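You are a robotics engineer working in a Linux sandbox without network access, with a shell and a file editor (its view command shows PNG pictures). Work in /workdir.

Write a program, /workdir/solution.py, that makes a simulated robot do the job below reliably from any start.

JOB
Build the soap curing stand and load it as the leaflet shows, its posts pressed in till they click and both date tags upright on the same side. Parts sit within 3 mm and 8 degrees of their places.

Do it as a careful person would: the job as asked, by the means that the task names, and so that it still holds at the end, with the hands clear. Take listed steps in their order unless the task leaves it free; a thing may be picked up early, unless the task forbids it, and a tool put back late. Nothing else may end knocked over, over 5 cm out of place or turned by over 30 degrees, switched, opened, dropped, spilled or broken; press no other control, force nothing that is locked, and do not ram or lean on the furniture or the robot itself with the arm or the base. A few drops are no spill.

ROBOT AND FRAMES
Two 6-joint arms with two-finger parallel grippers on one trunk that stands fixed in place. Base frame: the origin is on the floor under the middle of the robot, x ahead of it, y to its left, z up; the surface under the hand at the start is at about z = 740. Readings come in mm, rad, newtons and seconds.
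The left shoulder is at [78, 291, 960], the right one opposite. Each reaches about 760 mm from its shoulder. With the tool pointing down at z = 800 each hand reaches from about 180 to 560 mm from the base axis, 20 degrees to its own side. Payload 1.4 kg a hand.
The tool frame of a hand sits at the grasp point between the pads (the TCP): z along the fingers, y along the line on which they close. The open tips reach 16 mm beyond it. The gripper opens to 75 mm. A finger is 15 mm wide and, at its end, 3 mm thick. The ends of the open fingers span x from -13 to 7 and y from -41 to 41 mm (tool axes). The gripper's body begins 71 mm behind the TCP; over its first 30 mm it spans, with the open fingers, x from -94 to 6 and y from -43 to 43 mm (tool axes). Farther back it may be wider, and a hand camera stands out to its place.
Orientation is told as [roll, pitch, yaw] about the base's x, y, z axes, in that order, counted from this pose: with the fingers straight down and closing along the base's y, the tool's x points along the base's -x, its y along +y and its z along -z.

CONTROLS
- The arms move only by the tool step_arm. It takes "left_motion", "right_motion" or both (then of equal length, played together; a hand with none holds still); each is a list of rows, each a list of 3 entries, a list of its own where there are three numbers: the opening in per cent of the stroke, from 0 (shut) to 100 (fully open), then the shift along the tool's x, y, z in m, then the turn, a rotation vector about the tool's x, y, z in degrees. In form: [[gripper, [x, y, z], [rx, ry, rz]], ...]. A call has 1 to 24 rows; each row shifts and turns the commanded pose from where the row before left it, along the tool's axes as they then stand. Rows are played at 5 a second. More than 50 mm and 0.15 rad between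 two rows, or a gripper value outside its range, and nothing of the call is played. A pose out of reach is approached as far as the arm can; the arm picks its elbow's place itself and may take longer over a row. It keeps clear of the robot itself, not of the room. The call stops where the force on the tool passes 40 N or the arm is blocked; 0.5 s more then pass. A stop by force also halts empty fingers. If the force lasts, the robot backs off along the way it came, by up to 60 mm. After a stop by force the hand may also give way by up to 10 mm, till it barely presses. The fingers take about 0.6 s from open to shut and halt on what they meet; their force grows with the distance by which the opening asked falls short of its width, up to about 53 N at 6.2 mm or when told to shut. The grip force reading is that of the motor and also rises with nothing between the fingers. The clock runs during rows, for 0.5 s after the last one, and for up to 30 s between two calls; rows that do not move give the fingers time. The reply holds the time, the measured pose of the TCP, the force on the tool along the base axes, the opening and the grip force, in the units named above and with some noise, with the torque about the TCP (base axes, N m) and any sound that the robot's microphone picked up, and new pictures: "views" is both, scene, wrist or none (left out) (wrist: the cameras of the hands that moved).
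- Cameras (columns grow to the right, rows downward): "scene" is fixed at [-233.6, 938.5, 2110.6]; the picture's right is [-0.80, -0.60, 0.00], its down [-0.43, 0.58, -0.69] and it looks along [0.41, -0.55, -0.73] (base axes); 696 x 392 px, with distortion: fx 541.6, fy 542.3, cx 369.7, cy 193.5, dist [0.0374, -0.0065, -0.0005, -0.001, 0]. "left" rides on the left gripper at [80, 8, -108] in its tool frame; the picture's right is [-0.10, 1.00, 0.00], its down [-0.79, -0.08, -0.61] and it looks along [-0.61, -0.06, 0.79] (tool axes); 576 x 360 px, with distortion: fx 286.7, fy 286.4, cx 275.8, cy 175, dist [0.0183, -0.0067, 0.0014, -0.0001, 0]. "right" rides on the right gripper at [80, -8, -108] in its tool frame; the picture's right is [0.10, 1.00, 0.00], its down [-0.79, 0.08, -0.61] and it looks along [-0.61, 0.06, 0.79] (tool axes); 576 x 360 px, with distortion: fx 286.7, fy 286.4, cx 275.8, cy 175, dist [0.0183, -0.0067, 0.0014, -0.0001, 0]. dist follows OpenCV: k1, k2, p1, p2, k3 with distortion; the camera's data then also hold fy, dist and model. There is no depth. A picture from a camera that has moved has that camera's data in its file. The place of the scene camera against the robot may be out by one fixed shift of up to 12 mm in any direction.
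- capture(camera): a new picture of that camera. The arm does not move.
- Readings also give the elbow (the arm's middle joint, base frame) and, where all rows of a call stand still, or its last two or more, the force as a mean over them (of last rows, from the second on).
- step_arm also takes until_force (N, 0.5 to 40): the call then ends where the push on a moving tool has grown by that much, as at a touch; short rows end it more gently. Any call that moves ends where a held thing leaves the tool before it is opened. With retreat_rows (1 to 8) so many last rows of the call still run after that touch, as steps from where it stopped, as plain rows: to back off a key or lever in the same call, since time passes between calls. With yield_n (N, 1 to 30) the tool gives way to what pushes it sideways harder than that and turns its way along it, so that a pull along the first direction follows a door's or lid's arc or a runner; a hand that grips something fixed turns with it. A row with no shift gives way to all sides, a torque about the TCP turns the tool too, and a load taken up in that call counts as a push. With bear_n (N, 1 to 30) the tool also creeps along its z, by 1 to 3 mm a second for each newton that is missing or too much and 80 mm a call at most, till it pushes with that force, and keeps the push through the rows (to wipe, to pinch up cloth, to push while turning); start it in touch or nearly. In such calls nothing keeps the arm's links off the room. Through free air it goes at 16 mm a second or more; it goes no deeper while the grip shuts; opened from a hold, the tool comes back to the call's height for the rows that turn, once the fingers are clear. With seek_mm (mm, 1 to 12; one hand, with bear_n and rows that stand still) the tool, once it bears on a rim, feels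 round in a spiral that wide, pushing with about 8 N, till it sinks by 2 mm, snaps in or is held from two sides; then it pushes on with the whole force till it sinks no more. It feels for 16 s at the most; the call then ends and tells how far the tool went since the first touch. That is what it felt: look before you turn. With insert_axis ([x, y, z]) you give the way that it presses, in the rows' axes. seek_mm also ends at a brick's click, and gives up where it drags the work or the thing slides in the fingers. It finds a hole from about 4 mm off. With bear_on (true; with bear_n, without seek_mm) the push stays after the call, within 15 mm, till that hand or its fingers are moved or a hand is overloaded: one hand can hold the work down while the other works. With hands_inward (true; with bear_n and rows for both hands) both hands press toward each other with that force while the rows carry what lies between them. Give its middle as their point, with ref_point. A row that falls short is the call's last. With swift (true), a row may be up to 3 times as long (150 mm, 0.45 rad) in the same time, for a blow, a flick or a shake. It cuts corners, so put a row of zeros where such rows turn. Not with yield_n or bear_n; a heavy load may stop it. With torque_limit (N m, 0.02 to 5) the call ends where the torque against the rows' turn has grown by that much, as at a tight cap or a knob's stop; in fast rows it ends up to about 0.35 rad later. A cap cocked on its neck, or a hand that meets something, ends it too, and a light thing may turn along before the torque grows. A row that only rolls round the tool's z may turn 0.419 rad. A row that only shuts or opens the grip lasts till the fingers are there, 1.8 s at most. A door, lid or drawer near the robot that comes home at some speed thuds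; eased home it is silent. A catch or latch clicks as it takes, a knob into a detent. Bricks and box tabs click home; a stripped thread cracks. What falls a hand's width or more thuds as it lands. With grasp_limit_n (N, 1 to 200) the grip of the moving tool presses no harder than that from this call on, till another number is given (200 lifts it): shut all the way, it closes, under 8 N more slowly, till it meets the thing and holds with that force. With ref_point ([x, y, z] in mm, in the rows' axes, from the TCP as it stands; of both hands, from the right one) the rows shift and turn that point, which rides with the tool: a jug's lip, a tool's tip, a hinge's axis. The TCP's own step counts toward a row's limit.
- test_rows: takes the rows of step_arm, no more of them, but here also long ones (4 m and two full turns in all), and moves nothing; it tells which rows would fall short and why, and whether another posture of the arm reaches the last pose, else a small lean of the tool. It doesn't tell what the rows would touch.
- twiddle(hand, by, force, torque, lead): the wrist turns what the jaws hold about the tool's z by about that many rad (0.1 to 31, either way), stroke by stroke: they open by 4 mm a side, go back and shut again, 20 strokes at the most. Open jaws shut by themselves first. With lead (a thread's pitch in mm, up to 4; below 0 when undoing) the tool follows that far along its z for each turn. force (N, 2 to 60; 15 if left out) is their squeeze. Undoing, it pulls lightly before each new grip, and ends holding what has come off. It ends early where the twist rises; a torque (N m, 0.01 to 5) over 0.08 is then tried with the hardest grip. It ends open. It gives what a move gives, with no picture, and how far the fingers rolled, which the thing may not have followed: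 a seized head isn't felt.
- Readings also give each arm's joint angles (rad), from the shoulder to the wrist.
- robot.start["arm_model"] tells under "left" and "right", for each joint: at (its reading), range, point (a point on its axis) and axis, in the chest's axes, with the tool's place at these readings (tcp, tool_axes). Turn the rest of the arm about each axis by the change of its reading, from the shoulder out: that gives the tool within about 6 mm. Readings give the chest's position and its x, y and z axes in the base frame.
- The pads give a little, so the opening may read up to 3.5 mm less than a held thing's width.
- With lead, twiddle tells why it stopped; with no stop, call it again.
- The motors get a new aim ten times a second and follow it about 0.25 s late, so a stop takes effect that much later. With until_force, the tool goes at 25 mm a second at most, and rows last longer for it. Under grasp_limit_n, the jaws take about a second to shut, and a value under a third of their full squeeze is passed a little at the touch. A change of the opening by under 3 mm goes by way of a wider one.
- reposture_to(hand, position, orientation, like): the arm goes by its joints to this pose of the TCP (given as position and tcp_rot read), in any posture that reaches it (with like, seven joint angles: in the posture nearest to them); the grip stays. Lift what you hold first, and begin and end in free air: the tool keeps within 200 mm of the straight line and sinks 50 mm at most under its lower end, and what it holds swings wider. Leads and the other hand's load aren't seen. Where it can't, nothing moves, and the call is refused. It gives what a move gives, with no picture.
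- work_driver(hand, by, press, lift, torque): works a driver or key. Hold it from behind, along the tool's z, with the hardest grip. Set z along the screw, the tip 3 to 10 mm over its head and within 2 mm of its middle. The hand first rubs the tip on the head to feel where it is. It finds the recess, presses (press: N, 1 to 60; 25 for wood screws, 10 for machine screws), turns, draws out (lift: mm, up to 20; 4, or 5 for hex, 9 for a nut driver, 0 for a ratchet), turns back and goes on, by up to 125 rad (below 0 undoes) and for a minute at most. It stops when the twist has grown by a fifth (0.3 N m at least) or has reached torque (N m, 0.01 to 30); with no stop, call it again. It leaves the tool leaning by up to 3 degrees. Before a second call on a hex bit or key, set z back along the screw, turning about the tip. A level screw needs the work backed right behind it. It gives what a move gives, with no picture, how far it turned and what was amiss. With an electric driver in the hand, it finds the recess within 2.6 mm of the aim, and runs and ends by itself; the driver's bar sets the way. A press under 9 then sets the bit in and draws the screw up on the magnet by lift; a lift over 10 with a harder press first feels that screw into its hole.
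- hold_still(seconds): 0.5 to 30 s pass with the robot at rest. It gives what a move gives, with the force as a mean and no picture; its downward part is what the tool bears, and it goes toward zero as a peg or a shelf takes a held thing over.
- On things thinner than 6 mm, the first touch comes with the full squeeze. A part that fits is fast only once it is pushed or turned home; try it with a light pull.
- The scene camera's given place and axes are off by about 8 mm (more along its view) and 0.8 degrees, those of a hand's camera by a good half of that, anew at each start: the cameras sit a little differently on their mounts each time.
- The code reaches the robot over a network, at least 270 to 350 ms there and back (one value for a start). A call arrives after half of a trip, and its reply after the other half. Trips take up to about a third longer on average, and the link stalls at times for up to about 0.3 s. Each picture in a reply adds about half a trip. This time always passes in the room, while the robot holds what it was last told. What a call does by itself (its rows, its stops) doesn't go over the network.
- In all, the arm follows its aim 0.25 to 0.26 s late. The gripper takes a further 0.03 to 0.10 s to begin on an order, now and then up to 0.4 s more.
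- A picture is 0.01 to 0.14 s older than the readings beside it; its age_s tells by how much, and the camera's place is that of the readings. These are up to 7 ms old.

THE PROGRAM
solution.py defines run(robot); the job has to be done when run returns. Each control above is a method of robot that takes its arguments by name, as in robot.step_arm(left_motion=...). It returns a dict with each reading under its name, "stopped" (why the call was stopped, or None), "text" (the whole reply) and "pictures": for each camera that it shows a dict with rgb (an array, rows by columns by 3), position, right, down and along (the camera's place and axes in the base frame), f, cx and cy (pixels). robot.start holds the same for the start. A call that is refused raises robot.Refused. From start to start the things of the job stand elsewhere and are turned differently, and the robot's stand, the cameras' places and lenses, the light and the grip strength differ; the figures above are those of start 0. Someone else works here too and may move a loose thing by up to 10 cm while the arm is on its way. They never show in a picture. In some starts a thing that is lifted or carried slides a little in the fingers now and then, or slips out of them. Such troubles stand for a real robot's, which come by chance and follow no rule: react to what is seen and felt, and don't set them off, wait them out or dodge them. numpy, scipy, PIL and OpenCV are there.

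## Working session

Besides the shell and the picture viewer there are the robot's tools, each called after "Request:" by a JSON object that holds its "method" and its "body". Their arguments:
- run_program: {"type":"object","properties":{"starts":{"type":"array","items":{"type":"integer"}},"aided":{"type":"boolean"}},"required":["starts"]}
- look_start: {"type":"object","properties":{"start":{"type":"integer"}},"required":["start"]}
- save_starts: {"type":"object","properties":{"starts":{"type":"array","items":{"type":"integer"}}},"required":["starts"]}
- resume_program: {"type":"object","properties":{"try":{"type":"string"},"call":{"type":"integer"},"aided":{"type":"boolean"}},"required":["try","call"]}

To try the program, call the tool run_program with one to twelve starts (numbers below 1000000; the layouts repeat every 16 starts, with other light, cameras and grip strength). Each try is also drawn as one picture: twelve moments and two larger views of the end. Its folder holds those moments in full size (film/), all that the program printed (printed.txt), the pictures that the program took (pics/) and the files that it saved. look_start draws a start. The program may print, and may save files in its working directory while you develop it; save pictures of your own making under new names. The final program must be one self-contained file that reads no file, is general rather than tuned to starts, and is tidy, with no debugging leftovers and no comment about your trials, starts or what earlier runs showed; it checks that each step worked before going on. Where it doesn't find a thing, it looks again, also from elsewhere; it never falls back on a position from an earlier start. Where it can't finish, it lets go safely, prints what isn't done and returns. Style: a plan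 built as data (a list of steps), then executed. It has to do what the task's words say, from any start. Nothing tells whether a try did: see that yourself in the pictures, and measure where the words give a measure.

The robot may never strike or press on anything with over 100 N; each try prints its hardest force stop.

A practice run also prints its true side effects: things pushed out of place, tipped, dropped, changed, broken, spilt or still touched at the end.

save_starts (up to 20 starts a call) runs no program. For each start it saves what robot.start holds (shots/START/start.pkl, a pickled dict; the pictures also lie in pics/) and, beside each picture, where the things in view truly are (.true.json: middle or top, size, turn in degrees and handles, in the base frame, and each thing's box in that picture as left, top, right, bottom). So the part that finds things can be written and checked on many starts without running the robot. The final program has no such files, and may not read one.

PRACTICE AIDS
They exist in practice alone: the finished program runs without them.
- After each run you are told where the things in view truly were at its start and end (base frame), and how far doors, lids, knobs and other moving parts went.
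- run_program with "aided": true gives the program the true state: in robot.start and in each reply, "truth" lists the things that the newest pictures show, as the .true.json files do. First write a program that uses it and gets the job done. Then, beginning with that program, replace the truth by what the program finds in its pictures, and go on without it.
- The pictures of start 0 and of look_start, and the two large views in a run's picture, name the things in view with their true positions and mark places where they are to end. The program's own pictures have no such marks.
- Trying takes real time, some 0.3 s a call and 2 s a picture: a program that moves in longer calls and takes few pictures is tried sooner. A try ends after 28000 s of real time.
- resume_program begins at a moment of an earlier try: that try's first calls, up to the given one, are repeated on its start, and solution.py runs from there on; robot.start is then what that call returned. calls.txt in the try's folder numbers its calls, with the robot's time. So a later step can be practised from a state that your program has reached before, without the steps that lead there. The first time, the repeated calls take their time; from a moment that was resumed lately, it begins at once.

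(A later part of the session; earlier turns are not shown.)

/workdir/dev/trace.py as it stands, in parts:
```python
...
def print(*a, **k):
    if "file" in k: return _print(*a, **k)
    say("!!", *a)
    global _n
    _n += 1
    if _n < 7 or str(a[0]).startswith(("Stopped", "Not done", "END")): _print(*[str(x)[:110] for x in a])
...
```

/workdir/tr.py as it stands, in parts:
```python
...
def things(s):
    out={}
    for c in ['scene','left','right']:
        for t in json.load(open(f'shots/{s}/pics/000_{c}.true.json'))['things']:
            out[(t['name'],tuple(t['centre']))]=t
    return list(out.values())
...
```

View /workdir/start0/pics/000_scene.png

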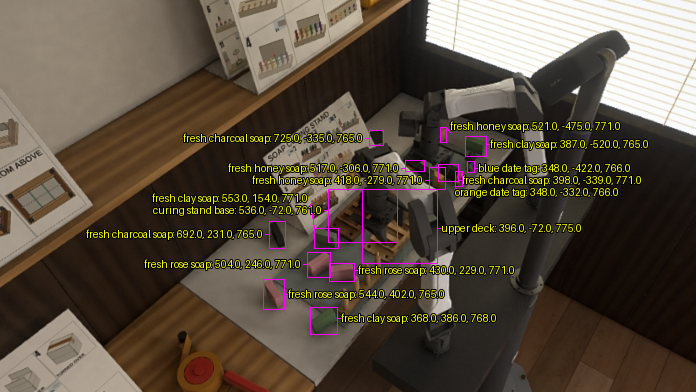

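```bash
cd /workdir && sed -n '131,175p;245,251p;447,515p' runs/008_start0/log.txt | cut -c1-170
```

```text
MOVE clay soap [366.6 387.9 767.7] left w22 lean 16>22 askew 0 cost 1.4 SEAT [532.    5.4 789. ]
   #97 t212/343/20 l n15  [354.7 374.5 851.4] F [-0.1  0.   0.4] w 43.9 0.0  
   #98 picture left
  confirm clay soap [0.8 0.  0.2 0.2 0.3 0.3] share 0.87 n60
   #99 t216/349/20 l n13 until=8 [363.7 380.4 790.3] F [-1.5  0.8  1.5] w 43.9 0.0  
   #100 t218/354/20 l n1 grasp=15 [364.5 380.5 789.8] F [ 1.7  0.3 -0.3] w 21.4 10.6  
   #101 t220/357/20 l n4  [363.7 379.7 813.5] F [-0.8  0.1 -1.7] w 21.4 10.3  
   #102 t225/366/20 l n21  [525.1   4.2 846.1] F [-0.8  1.   0.4] w 21.5 8.4  
   #103 picture left
  tray [ 0.8  2.1 -1.2  0.1  0.1 -0. ]
  load [-0.1 -0.  -0.1 -0.2  0.1 -0. ] share 0.48 n74 rel [-2.6  0.1 32.  -0.4  0.3  0.2] 
   #104 t227/371/20 l n4  [529.5   2.8 830.9] F [ 1.5 -0.7  0.1] w 21.5 9.1  
   #105 t228/373/20 l n1  [528.6   3.1 830.3] F [ 3.4 -3.6  0.1] w 21.5 9.3  
   #106 t229/375/20 l n1  [527.9   3.7 830.4] F [ 6.5 -4.7  0.5] w 21.5 9.3  
   #107 t230/378/20 l n1  [528.5   4.8 832.6] F [-5.7  2.4 -0.9] w 21.5 8.9  
   #108 t232/382/20 l n7 until=5 [528.3   5.2 827.9] F [ 4.5 -3.7  1.1] w 21.5 9.6 stopped in row 4 (left hand): the force on the tool changed by as much as was asked; th
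  sunk [ 0.3  0.8 13.3 -0.1 -0.1  0.1] (array([0., 0.]),)
   #109 picture left
  tray [ 0.5  0.1 -0.8  0.2 -0.   0.1]
  load [ 2.8 -0.  -7.4  0.  -0.   0.3] share 0.59 n74 rel [ 2.9  0.9  5.7 -0.1  0.   0.3] TOUCH
   #110 t234/388/20 l n3  [528.4   5.7 839.1] F [-4.5  2.1 -1.8] w 21.5 10.1  
   #111 t235/389/20 l n1  [525.    4.4 836.7] F [ 4.2 -2.7 -0.5] w 21.5 8.7  
   #112 t236/392/20 l n6 until=5 [526.4   4.4 837. ] F [-4.3  4.5 -0.7] w 21.5 9.0 stopped in row 2 (left hand): the force on the tool changed by as much as was asked; th
  sunk [ 1.  -0.1 14.5 -0.2 -0.   0.2] (array([-0.,  0.]),)
   #113 picture left
  tray [-1.  -0.7 -1.2  0.2  0.  -0.1]
  load [-2.4  0.1 -3.6 -0.2 -0.3 -0.3] share 0.68 n69 rel [-0.8  1.2 11.9 -0.5 -0.4  0.1] TOUCH
   #114 t238/397/20 l n2  [525.5   5.4 839.4] F [-2.   1.7 -1.5] w 21.5 9.7  
   #115 t239/400/20 l n1  [527.1   2.2 844.4] F [-5.4  5.4 -2. ] w 21.5 9.1  
   #116 t240/401/20 l n1  [526.4   2.7 842. ] F [-4.6  3.6 -1. ] w 21.5 9.9  
   #117 t242/404/20 l n7 until=5 [526.2   3.3 836.5] F [-2.   2.1 -1.5] w 21.5 9.4 stopped in row 3 (left hand): the force on the tool changed by as much as was asked; th
  sunk [-1.1 -0.1 10.7  0.2  0.3 -0.2] (array([-0. , -0.8]),)
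   #118 picture left
  tray [-0.7 -1.3 -1.   0.2  0.  -0.1]
  load [-0.9  0.2  1.2 -0.4 -0.2 -0.2] share 0.73 n74 rel [-1.8  1.6 12.  -0.2  0.2 -0. ] TOUCH
   #119 t244/408/20 l n2  [527.1   3.  842. ] F [-3.7  2.  -1.5] w 21.5 9.4  
   #120 t245/410/20 l n1  [528.    1.8 842.7] F [-6.5  4.8 -1.1] w 21.5 9.9  
   #121 t246/413/20 l n7 until=5 [526.2   2.3 834.4] F [ 2.3 -0.8 -2.3] w 21.5 9.7 stopped in row 4 (left hand): the force on the tool changed by as much as was asked; th
   #122 t248/416/20 l n5 until=5 [526.5   3.3 832.3] F [ 3.9 -4.3  0.1] w 21.5 9.3 stopped in row 2 (left hand): the force on the tool changed by as much as was asked; th
   #123 t249/418/20 l n4 until=5 [526.9   3.6 833.1] F [ 0.9 -0.6 -1.2] w 21.5 9.8 stopped in row 2 (left hand): the force on the tool changed by as much as was asked; th
  sunk [-1.   2.1  8.3  0.4  0.5  0.1] (array([0.8, 0.8]),)
   #124 picture left
  tray [ 0.7  1.  -0.9  0.2  0.1  0.1]
  load [ 3.1 -0.3 -4.3  0.8 -0.3  0.4] share 0.75 n74 rel [1.6 0.8 4.3 1.1 0.3 0.4] TOUCH
   #125 t251/422/20 l n4  [526.8   3.6 845.2] F [-0.9  0.4 -0.7] w 21.5 9.4  
MOVE charcoal soap [ 724.3 -334.8  761.5] right w22 lean 52>52 askew -10 cost 3.4 SEAT [532. -37. 789.]
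   #172 t312/531/21 l n19  [ 226.4  471.  1020.2] F [1.9 1.3 1.1] w 29.7 0.0  
   #173 t316/536/21 r n16  [ 685.5 -368.9  837.7] F [ 3.6 -0.8  0.5] w 56.9 0.1  
   #174 picture right
  confirm charcoal soap [-2.2  0.8  0.2  0.2  0.2  0.3] share 0.58 n64
   #175 t318/539/21 r n12 until=8 [ 686.8 -369.   835.5] F [ 4.  -1.4 -1. ] w 56.9 0.1 stopped in row 2 (right hand): the force on the tool changed by as much as was aske
!! Trying again: the fingers met something at the charcoal soap
MOVE charcoal soap [ 721.9 -336.8  764. ] right w22 lean 51>52 askew -10 cost 3.0 SEAT [532. -37. 789.]
   #290 t459/731/25 r n1  [ 685.8 -371.1  842.2] F [ 1.5 -0.8 -0.5] w 56.9 0.0  
   #291 picture right
  confirm charcoal soap [-0.8  0.6 -0.  -0.   0.  -0.1] share 0.56 n61
   #292 t462/735/25 r n12 until=8 [ 690.1 -363.8  821.8] F [-3.4  1.9 -0.5] w 56.9 0.0 stopped in row 7 (right hand): the force on the tool changed by as much as was aske
   #293 t464/738/25 r n8 until=8 [ 699.2 -356.7  795. ] F [ 5.  -1.5 -0.6] w 56.9 0.1 stopped in row 8 (right hand): the force on the tool changed by as much as was asked
   #294 t466/739/25 r n2 until=8 [ 702.5 -353.8  791.1] F [-4.5  0.7  1.2] w 56.9 0.0  
   #295 t469/744/25 r n1 grasp=15 [ 703.3 -354.4  790. ] F [-4.8  0.4 -0.9] w 22.0 14.8  
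   #296 t471/747/25 r n4  [ 701.2 -354.4  811.7] F [ 7.9 -1.8 -2.7] w 22.0 15.1  
   #297 t476/757/25 r n23  [503.9 -38.5 840. ] F [-2.6 -1.3 -0.1] w 22.0 14.6  
   #298 picture right
  tray [ 2.9  0.8 -0.9  0.2  0.3 -0.1]
  load [-0.2  0.  -2.2  0.1  0.7 -0.1] share 0.81 n74 rel [-4.8 -3.1 23.6 -0.5  0.7  0.3] 
   #299 t478/761/25 r n2  [507.9 -33.7 832.9] F [-2.5 -1.9  0.7] w 22.0 14.6  
   #300 t479/763/25 r n1  [509.2 -35.2 833.4] F [-2.2 -2.5  0.9] w 22.0 14.5  
   #301 t481/768/25 r n7 until=5 [510.  -34.6 825.1] F [-1.1  0.6  2.8] w 22.0 14.4 stopped in row 5 (right hand): the force on the tool changed by as much as was asked; 
   #302 t482/771/25 r n4 until=5 [510.1 -34.5 824.8] F [-4.7 -2.   3. ] w 22.0 14.6 stopped in row 2 (right hand): the force on the tool changed by as much as was asked; 
  sunk [ 1.8  0.8  8.9  0.1 -0.7 -0.1] (array([0., 0.]),)
   #303 picture right
  tray [ 0.8 -0.3 -1.3  0.2  0.4 -0. ]
  load [-20.8  -1.6   2.5   0.1   0.9   0.5] share 0.06 n74 rel [ 1.2  1.4  9.5  0.  -0.8  0. ] TOUCH
   #304 t484/777/25 r n2  [510.4 -35.  827.7] F [-0.1  1.2 -1.5] w 22.0 14.9  
   #305 t485/779/25 r n1  [509.2 -36.4 832.4] F [ 0.9  0.  -2.9] w 22.0 14.9  
   #306 t486/780/25 r n1  [509.4 -35.9 832.5] F [-0.5  0.3 -1.8] w 22.0 14.7  
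   #307 t489/783/25 r n7 until=5 [510.  -35.4 817.9] F [0.3 1.1 2.7] w 22.0 14.4 stopped in row 7 (right hand): the force on the tool changed by as much as was asked; the
  sunk [ 0.4  0.1  2.  -0.1  0.  -0.1] (array([-0.,  0.]),)
  pressed True 2.0 
   #308 t490/786/25 r n1  [510.9 -34.2 817.8] F [-1.8 -1.6  1.8] w 29.8 0.1  
   #309 t492/787/25 r n5  [497.1 -33.2 849.6] F [ 2.3  2.1 -0.6] w 29.8 0.0  
   #310 picture right
  tray [-1.9  2.5 -0.7  0.2  0.3  0.1]
  confirm charcoal soap [ 0.6  2.6  0.1  0.1 -0.1 -0.1] share 0.87 n44
MOVE blue tag [ 346.4 -422.7  766.3] right w40 lean 18>18 askew 0 cost 2.2 SEAT [497.8 -70.1 784. ]
   #311 t496/793/25 r n16  [ 329.8 -423.7  841. ] F [-0.6  0.6  1.6] w 62.0 0.0  
   #312 picture right
  confirm blue tag [ 1.3  0.3  0.3 -0.4  0.2  1.4] share 0.65 n62
   #313 t500/799/25 r n12 until=8 [ 344.2 -421.1  783.2] F [-0.5 -0.1  2.3] w 62.0 0.0  
   #314 t503/802/25 r n1 grasp=15 [ 344.6 -421.5  782.5] F [0.3 0.7 0.5] w 39.7 9.8  
   #315 t505/806/25 r n4  [ 345.2 -421.5  806.8] F [-0.4  0.4 -1.8] w 39.7 10.4  
   #316 t509/814/25 r n19  [495.6 -68.7 832.5] F [1.2 0.6 0.9] w 39.7 10.1  
   #317 picture right
  tray [ 1.1 -2.6  0.3  0.2 -0.2  0. ]
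  load [ 0.7 -0.   1.5 -0.4  0.7 -0.1] share 0.85 n62 rel [-2.6  3.8 30.7 -0.4  1.   0.6] 
   #318 t512/820/25 r n4  [499.3 -71.8 818.9] F [ 0.3 -0.1  1.1] w 39.7 10.4  
   #319 t513/823/25 r n1  [498.3 -73.6 816.4] F [1.3 0.7 0.6] w 39.7 10.3  
   #320 t514/826/25 r n1  [497.6 -73.3 816. ] F [ 2.9  1.8 -0.7] w 39.7 10.3  
   #321 t515/828/25 r n1  [499.4 -71.2 819.3] F [-2.7 -1.6 -0.4] w 39.7 10.4  
   #322 t517/835/25 r n7 until=5 [497.8 -71.2 804.9] F [-1.8 -1.6  0. ] w 39.7 9.9 stopped in row 7 (right hand): the force on the tool changed by as much as was asked; t
   #323 t519/842/25 r n3 until=5 [497.9 -71.2 803.8] F [5.2 2.5 1.1] w 39.7 9.6 stopped in row 3 (right hand): the force on the tool changed by as much as was asked; the 
  sunk [-0.1  1.2  2.4  0.3 -0.3 -0.1] (array([0., 0.]),)
  pressed True 2.4 
   #324 t520/844/25 r n1  [497.7 -70.9 804.3] F [-2.5 -2.   0. ] w 44.4 0.0  
   #325 t522/850/25 r n5  [490.2 -71.6 835.7] F [ 0.8  0.1 -1.6] w 44.5 0.2  
   #326 picture right
  tray [-0.4  2.4  0.8  0.2  0.1  0.2]
  confirm blue tag [-0.1  2.3  1.3  0.2  0.2  0.4] share 0.94 n39
MOVE post [346.2 157.3 801.9] right w18 lean 22>22 askew 0 cost 0.1 SEAT [ 569.2 -232.2  805. ]
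   #327 t533/871/33 r n12  [346.2 149.4 896.6] F [-1.  -1.8 -1.7] w 40.1 0.1  
   #328 picture right
  confirm post [ 0.1  2.6  1.6 -0.2  1.   0.1] share 0.65 n82
   #329 t537/876/33 r n13 until=8 [350.1 161.2 837.2] F [ 0.  -0.3  1.8] w 40.1 0.1  
   #330 t539/881/33 r n1 grasp=40 [350.1 162.3 836.8] F [0.2 0.9 1.4] w 16.9 37.2  
   #331 t541/885/34 r n4  [351.3 162.6 861. ] F [-1.3 -2.3 -1.2] w 16.9 36.5  
   #332 t546/893/34 r n22  [ 569.9 -233.7  861.3] F [ 4.1  0.9 -0.2] w 16.9 36.1  
   #333 picture right
  tray None
!! Trying again: the base is not where it was
   #334 t548/899/34 r n4  [ 568.5 -232.5  887.6] F [ 0.9 -0.4 -1.2] w 16.9 37.0  
!! Trying again: there is no place to set the post down
```

```bash
cd /workdir && cat dev/t15.py dev/t9.py dev/t5.py tr.py | cut -c1-260; ls runs; du -sh runs; df -h /workdir | tail -1
```

```text
from lib import *
D=np.array([1,1,1,57.3,57.3,57.3])
for d in sys.argv[1:]:
  R=Run(d)
  for n,tag,_,T0,holds,tab in R.S:
    if tag!='load' and not (tag=='end'): continue
    if R.L[n][0]!='capture':
        n=max(k for k in range(1,n) if R.L[k][0]=='capture')
    if not holds: continue
    T,H,tab=R.snap(n);p=R.pic(n);hold=holds[0][1];pose=p.tool@hold
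    t=min((x for x in T if x.kind!='base'),key=lambda x:norm(x.position-pose[:3,3]))
    if tag=='end': t=min((x for x in T if x.kind=='post'),key=lambda x:x.position[1]);t.pose=pose
    t0=time.process_time()
    starts=[shift(-z*Z)@p.tool@twist(np.r_[x,0,0,0,np.radians(a),0])@hold for x,z,a in [(0,z,a) for z in (0,6,12,18) for a in (0,-9,9,-18,18)]+[(6,0,0),(-6,0,0),(0,-6,0)]]
    F=[fit_edges([p],t,s,spread((2,.5,2),(1,2,1),p.tool[:3,:3]),(8,6,4,3,2,2)) for s in starts];k=np.argmax([f.support*share(f) for f in F]);f=F[k]
    B=T[0];g=fit_edges([p],B,B.pose,spread((3,3,2.5),.6),(8,6,4,3,2,2),T[1:])
    tr={x['name']:x for x in sorted(R.truth(n),key=lambda x:-norm(np.array(x['centre'])-pose[:3,3]))};nm=[k for k in tr if t.kind in k and (t.colour in k or t.kind=='post')]
    rel=(f.pose[:3,3]-g.pose[:3,3]-(np.array(tr[nm[0]]['centre'])-np.array(tr['curing stand base']['centre'])+15*Z)) if nm and 'curing stand base' in tr else ''
    print(n,t.name,'first %.2f best %.2f k%d'%(share(F[0]),share(f),k),(step_between(pose,f.pose)*D).round(1),'tray %.2f n%d'%(share(g),g.samples),'err',np.round(rel,1) if len(rel) else '',round(time.process_time()-t0,2))
from lib import *
cv2.setNumThreads(1)
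import json
def layout(s):
    st=pickle.load(open('/workdir/shots/%d/start.pkl'%s,'rb'));A=arms_of(st);A=[A['right'],A['left']];TT,b=truth_things(s)
    from tr import things
    tr={t['name']:t for t in things(s)}
    T=[Thing(k,c,level(np.r_[tr[n]['centre'][:2],746],tr[n]['yaw']+90)) for k,c,n in (('base','brown','curing stand base'),('deck','wood','upper deck'))]
    if os.path.exists('/workdir/v/things%d.pkl'%s):
        class U(pickle.Unpickler):
            def find_class(s,m,n): return Table if n=='Table' else super().find_class(m,n)
        tab0,L=U(open('/workdir/v/things%d.pkl'%s,'rb')).load();ly=tab0.leaflet[0][1,3]-tab0.origin[1]
        for t in TT:
            if t.kind=='soap':
                M=min((M for k,c,M in L if c==t.colour),key=lambda M:norm(M[:3,3]-t.position)).copy();M[:3,3]=t.position;t.pose=M
    else: ly=0
    seq=[0*X,0*X,ly*Y]
    g=globals();import lib;old=lib.best_shift;lib.best_shift=lambda *a:seq.pop(0)
    tab=Table([],Thing('base','',shift(b)));lib.best_shift=old
    tab.holders=[(shift((b[0]-188,b[1]+307,753)),np.array([20,112,7.]))]+[(shift(np.r_[t.position[:2],754]),np.array([13,19,8.])) for t in TT if t.kind=='tag']
    return A,tab,T,TT
def steps(T):
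    B,D=T
    yield [('soap',c,B.pose@shift((0,y,43))) for c,y in zip(['charcoal','clay']*3,POCKETS_Y)]
    yield [('tag','blue',B.pose@shift((SLOT_X,0,38)))]
    H=sorted((B.pose@shift((x,y,59)) for x,y in HOLES.values()),key=lambda M:-M[0,3])
    yield [('post','wood',M) for M in H]
    yield [('deck','wood',B.pose@shift(100*Z))]
    yield [('soap',c,D.pose@shift((0,y,33))) for c,y in zip(['rose','honey']*3,POCKETS_Y)]
    yield [('tag','orange',D.pose@shift((SLOT_X,0,28)))]
def lean_of(M): return int(np.degrees(np.arctan2(-M[2,0],-M[2,2])))
if __name__=='__main__':
  for s in map(int,sys.argv[1:]):
    A,tab,T,TT=layout(s);ALL=T+TT;t0=time.process_time();act=A[0];n=0;out=[];done=[]
    for seats in steps(T):
        while seats:
            loose=[t for t in ALL if t not in done and any((t.kind,t.colour)==q[:2] for q in seats)]
            PL={id(t):Planner(A,tab,t,[x for x in ALL if x is not t]) for t in loose}
            C={(id(t),i):PL[id(t)].move_to(q[2],act,True) for t in loose for i,q in enumerate(seats) if (t.kind,t.colour)==q[:2]}
            def c(t,i): m=C[id(t),i];return m[0].cost if m else 8+norm(t.position-seats[i][2][:3,3])/300
            pairs=[]
            for col in {q[1] for q in seats}:
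                I=[i for i,q in enumerate(seats) if q[1]==col]
                pairs+=min((list(zip(p,I)) for p in itertools.permutations([t for t in loose if t.colour==col],len(I))),key=lambda P:sum(c(*x) for x in P))
            for t,i in sorted(pairs,key=lambda x:c(*x)):
                m=C[id(t),i] if c(t,i)<3.5 else PL[id(t)].move_to(seats[i][2],act,False)
                if m: break
            else:
                out.append('\n   STUCK %s\n'%[(t.name,t.position) for t,i in pairs]);done+=[t for t,i in pairs]
                for t,i in pairs: t.pose=seats[i][2]
                break
            m,h=m;n+=1;act=m.arm
            if h>1 or m.cost>2.6 or m.askew: out.append('[%s %s%s w%d l%d>%d a%d h%d c%.1f]'%(t.name[:6],m.arm.name[0],t.position[:2].astype(int),m.grasp.width,lean_of(t.pose@m.grasp.pose),lean_of(m.target@m.grasp.pose),m.askew,h,m.cost))
            t.pose=m.target
            if h==1: done.append(t);seats.pop(i)
            if n>60: break
    print(s,'moves',n,'cpu %.0f'%(time.process_time()-t0),' '.join(out))
from lib import *
cv2.setNumThreads(1)
def err(x,t):
    d=x.position-t.position
    if x.kind=='post': return d,np.degrees(np.arccos(abs(x.pose[2,2]))),0
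    k=1 if x.kind=='soap' and t.tilt!=90 else 0
    return d,(heading(x.pose[:3,k])-heading(t.pose[:3,k])+90)%180-90,np.degrees(np.arccos(abs(x.pose[2,:3]).max()))-t.tilt%90
for s in map(int,sys.argv[1:]):
    A,P,T,st=survey_of(s);TT,b=truth_things(s);t0=time.process_time()
    tab=Table(P,T[0]);print('==',s,'table',(tab.origin-b)[:2],'leaflet',tab.leaflet[0][1,3]-b[1],round(time.process_time()-t0,1),end=' ')
    S=Search(P,tab,tab.origin,700);print(round(time.process_time()-t0,1));O=list(T);ps,bar=S.find_posts(O);O+=ps;tab.holders.append(bar);F=[(refit(P,x,spread(1,.3),(3,2),O),x) for x in ps];print('  posts',[np.round(x.position-min((t.position for t in TT if t.k
    for kind,c,n in (('soap','honey',3),('soap','rose',3),('soap','clay',3),('soap','charcoal',3),('tag','blue',1),('tag','orange',1)):
        f=S.find(kind,c,n,O,slice(None if kind=='soap' else 1));O+=[x for _,x in f];F+=f
        if len(f)<n: print('  MISSING',c,kind,[t.position for t in TT if t.colour==c and all(norm(t.position-x.position)>20 for _,x in f)])
    sh=[]
    for f0,x in F:
        f=refit(P,x,spread((5,5,3),(5,5,8)),(4,3,2,2),O);x.pose=f.pose
        t=min((t for t in TT if t.colour==x.colour),key=lambda t:norm(t.position-x.position));d,a,ti=err(x,t);sh.append(round(share(f),2))
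        if norm(d)>6 or (abs((a+45)%90-45)>4) or abs(ti)>4 or share(f)<.36: print('  %-14s'%x.name,t.position,'err',d,'%.1f %.1f'%(a,ti),'share %.2f %.2f n%d'%(share(f0),share(f),f.samples))
    print('  cpu',round(time.process_time()-t0,1),'shares',min(sh),np.median(sh))
    pickle.dump((tab,[(x.kind,x.colour,x.pose) for x in O]),open('v/things%d.pkl'%s,'wb'))
import json,sys
def things(s):
    out={}
    for c in ['scene','left','right']:
        for t in json.load(open(f'shots/{s}/pics/000_{c}.true.json'))['things']:
            out[(t['name'],tuple(t['centre']))]=t
    return list(out.values())
if __name__=='__main__':
    for s in range(16):
        print('--',s)
        T=things(s)
        for t in sorted(T,key=lambda t:t['name']):
            print('  ',t['name'].replace('fresh ','').replace(' soap',''),[int(x) for x in t['centre']],int(t['yaw']),t['tilt'] or '',end=';')
        print()
002_start3
003_start0
004_start7
005_start0
005_start11
005_start14
005_start7
006_start7
007_start12
007_start13
007_start14
007_start15
007_start2
007_start3
007_start5
007_start6
007_start8
007_start9
008_start0
008_start10
008_start7
670M	runs
/dev/vda        252G  2.2G   80G   3% /
```

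```bash
cd /workdir && python - <<'E'
from tr import things
for s in range(16):
    T={t['name']:t for t in things(s)}
    print(s,[ (int(T[n]['centre'][0]),int(T[n]['centre'][1]),int(T[n]['yaw'])) for n in ('curing stand base','upper deck')], [n for n in T if 'soap' not in n and 'tag' not in n and n not in ('curing stand base','upper deck')])
E
timeout 500 python dev/t5.py 2 3 5 6 8 9 12 13 14 15 2>&1 | cut -c1-200
```

```text
0 [(536, -72, -90), (396, -72, -90)] []
1 [(586, -22, -90), (446, -22, -90)] []
2 [(536, -222, -90), (396, -222, -90)] []
3 [(552, -77, 89), (420, -119, -92)] []
4 [(586, -122, -90), (446, -122, -90)] []
5 [(536, -122, -90), (396, -122, -90)] []
6 [(486, -172, -90), (346, -172, -90)] []
7 [(486, -122, -90), (346, -122, -90)] []
8 [(586, -122, -90), (446, -122, -90)] []
9 [(586, -72, -90), (436, -94, 95)] []
10 [(586, -22, -90), (446, -22, -90)] []
11 [(486, -22, -90), (346, -22, -90)] []
12 [(586, -172, -90), (446, -172, -90)] []
13 [(486, -72, -90), (346, -72, -90)] []
14 [(486, -22, -90), (346, -22, -90)] []
15 [(536, -222, -90), (397, -243, 82)] []
== 2 table [ 1.09 -0.97] leaflet 11.03112748958867 0.1 1.2
  posts [[-0.6, -0.4, 0.3], [-0.6, -0.2, 0.0], [-0.2, 0.7, -0.0], [-0.5, 0.9, 0.1]]
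  rose soap      [623. 177. 751.] err [ 1.    0.08 -0.08] 66.9 5.5 share 0.69 0.69 n468
  clay soap      [ 628. -638.  751.] err [-1.57 -3.66 -0.49] -84.0 1.1 share 0.76 0.76 n398
  cpu 7.9 shares 0.52 0.725
== 3 table [0.58 0.56] leaflet -3.4411578850480566 0.1 1.4
  posts [[-0.7, 0.8, -0.0], [0.1, 0.8, 0.1], [-0.3, 1.4, 0.2], [0.1, 2.1, 0.3]]
  cpu 7.6 shares 0.39 0.79
== 5 table [1.26 1.87] leaflet 13.866459223431306 0.1 1.0
  posts [[-1.2, -0.0, 0.2], [-1.2, 0.2, 0.4], [-1.6, 0.4, 0.4], [-1.6, 0.8, 0.3]]
  cpu 7.2 shares 0.48 0.75
== 6 table [-1.84 -3.16] leaflet -1.1578211750244805 0.1 1.2
  posts [[-0.8, -0.0, 0.1], [-0.6, 0.3, 0.1], [-0.5, 0.8, 0.3], [-0.4, 0.9, 0.2]]
  rose soap      [585.  99. 751.] err [ 0.18 -1.51 -1.11] 81.0 1.3 share 0.77 0.76 n468
  cpu 7.7 shares 0.56 0.75
== 8 table [ 1.49 -1.19] leaflet 4.808760924098962 0.1 1.3
  posts [[-1.4, 0.7, 0.2], [-1.6, 0.5, 0.3], [-2.3, 0.8, 0.1], [-1.6, 1.5, 0.3]]
  charcoal soap  [ 484. -586.  751.] err [ 2.47 -1.74  0.69] 4.8 0.7 share 0.90 0.90 n295
  cpu 8.5 shares 0.48 0.805
== 9 table [-2.27  0.38] leaflet 0.37541041516830376 0.1 1.3
  posts [[-1.8, 1.3, 0.1], [-1.7, 1.2, 0.3], [-1.6, 1.8, 0.4], [-0.9, 2.8, 0.3]]
  cpu 7.4 shares 0.55 0.755
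== 12 table [-1.83  0.26] leaflet 26.259439248089052 0.1 1.3
  posts [[-0.6, 1.1, 0.0], [-0.4, 1.2, 0.2], [-0.3, 1.3, 0.2], [-0.0, 1.4, 0.3]]
  cpu 8.1 shares 0.46 0.775
== 13 table [-2.85 -0.44] leaflet 11.557848742813732 0.1 1.3
  posts [[-2.5, -0.1, 0.4], [-2.9, 0.5, 0.5], [-3.0, 0.5, 0.5], [-3.6, 1.5, 0.2]]
  cpu 8.1 shares 0.55 0.74
== 14 table [-5.01 -0.67] leaflet -18.67415858104242 0.1 1.3
  posts [[-2.4, -0.2, 0.3], [-2.6, 0.2, 0.4], [-2.4, 0.4, 0.4], [-2.9, 1.4, 0.3]]
  cpu 8.6 shares 0.57 0.79
== 15 table [-1.25  1.17] leaflet -74.82513496237675 0.1 1.4
  posts [[-0.2, -0.8, 0.1], [-0.3, -0.5, -0.0], [-0.2, 0.3, 0.1], [-0.1, 0.3, 0.1]]
  cpu 9.3 shares 0.54 0.815
```

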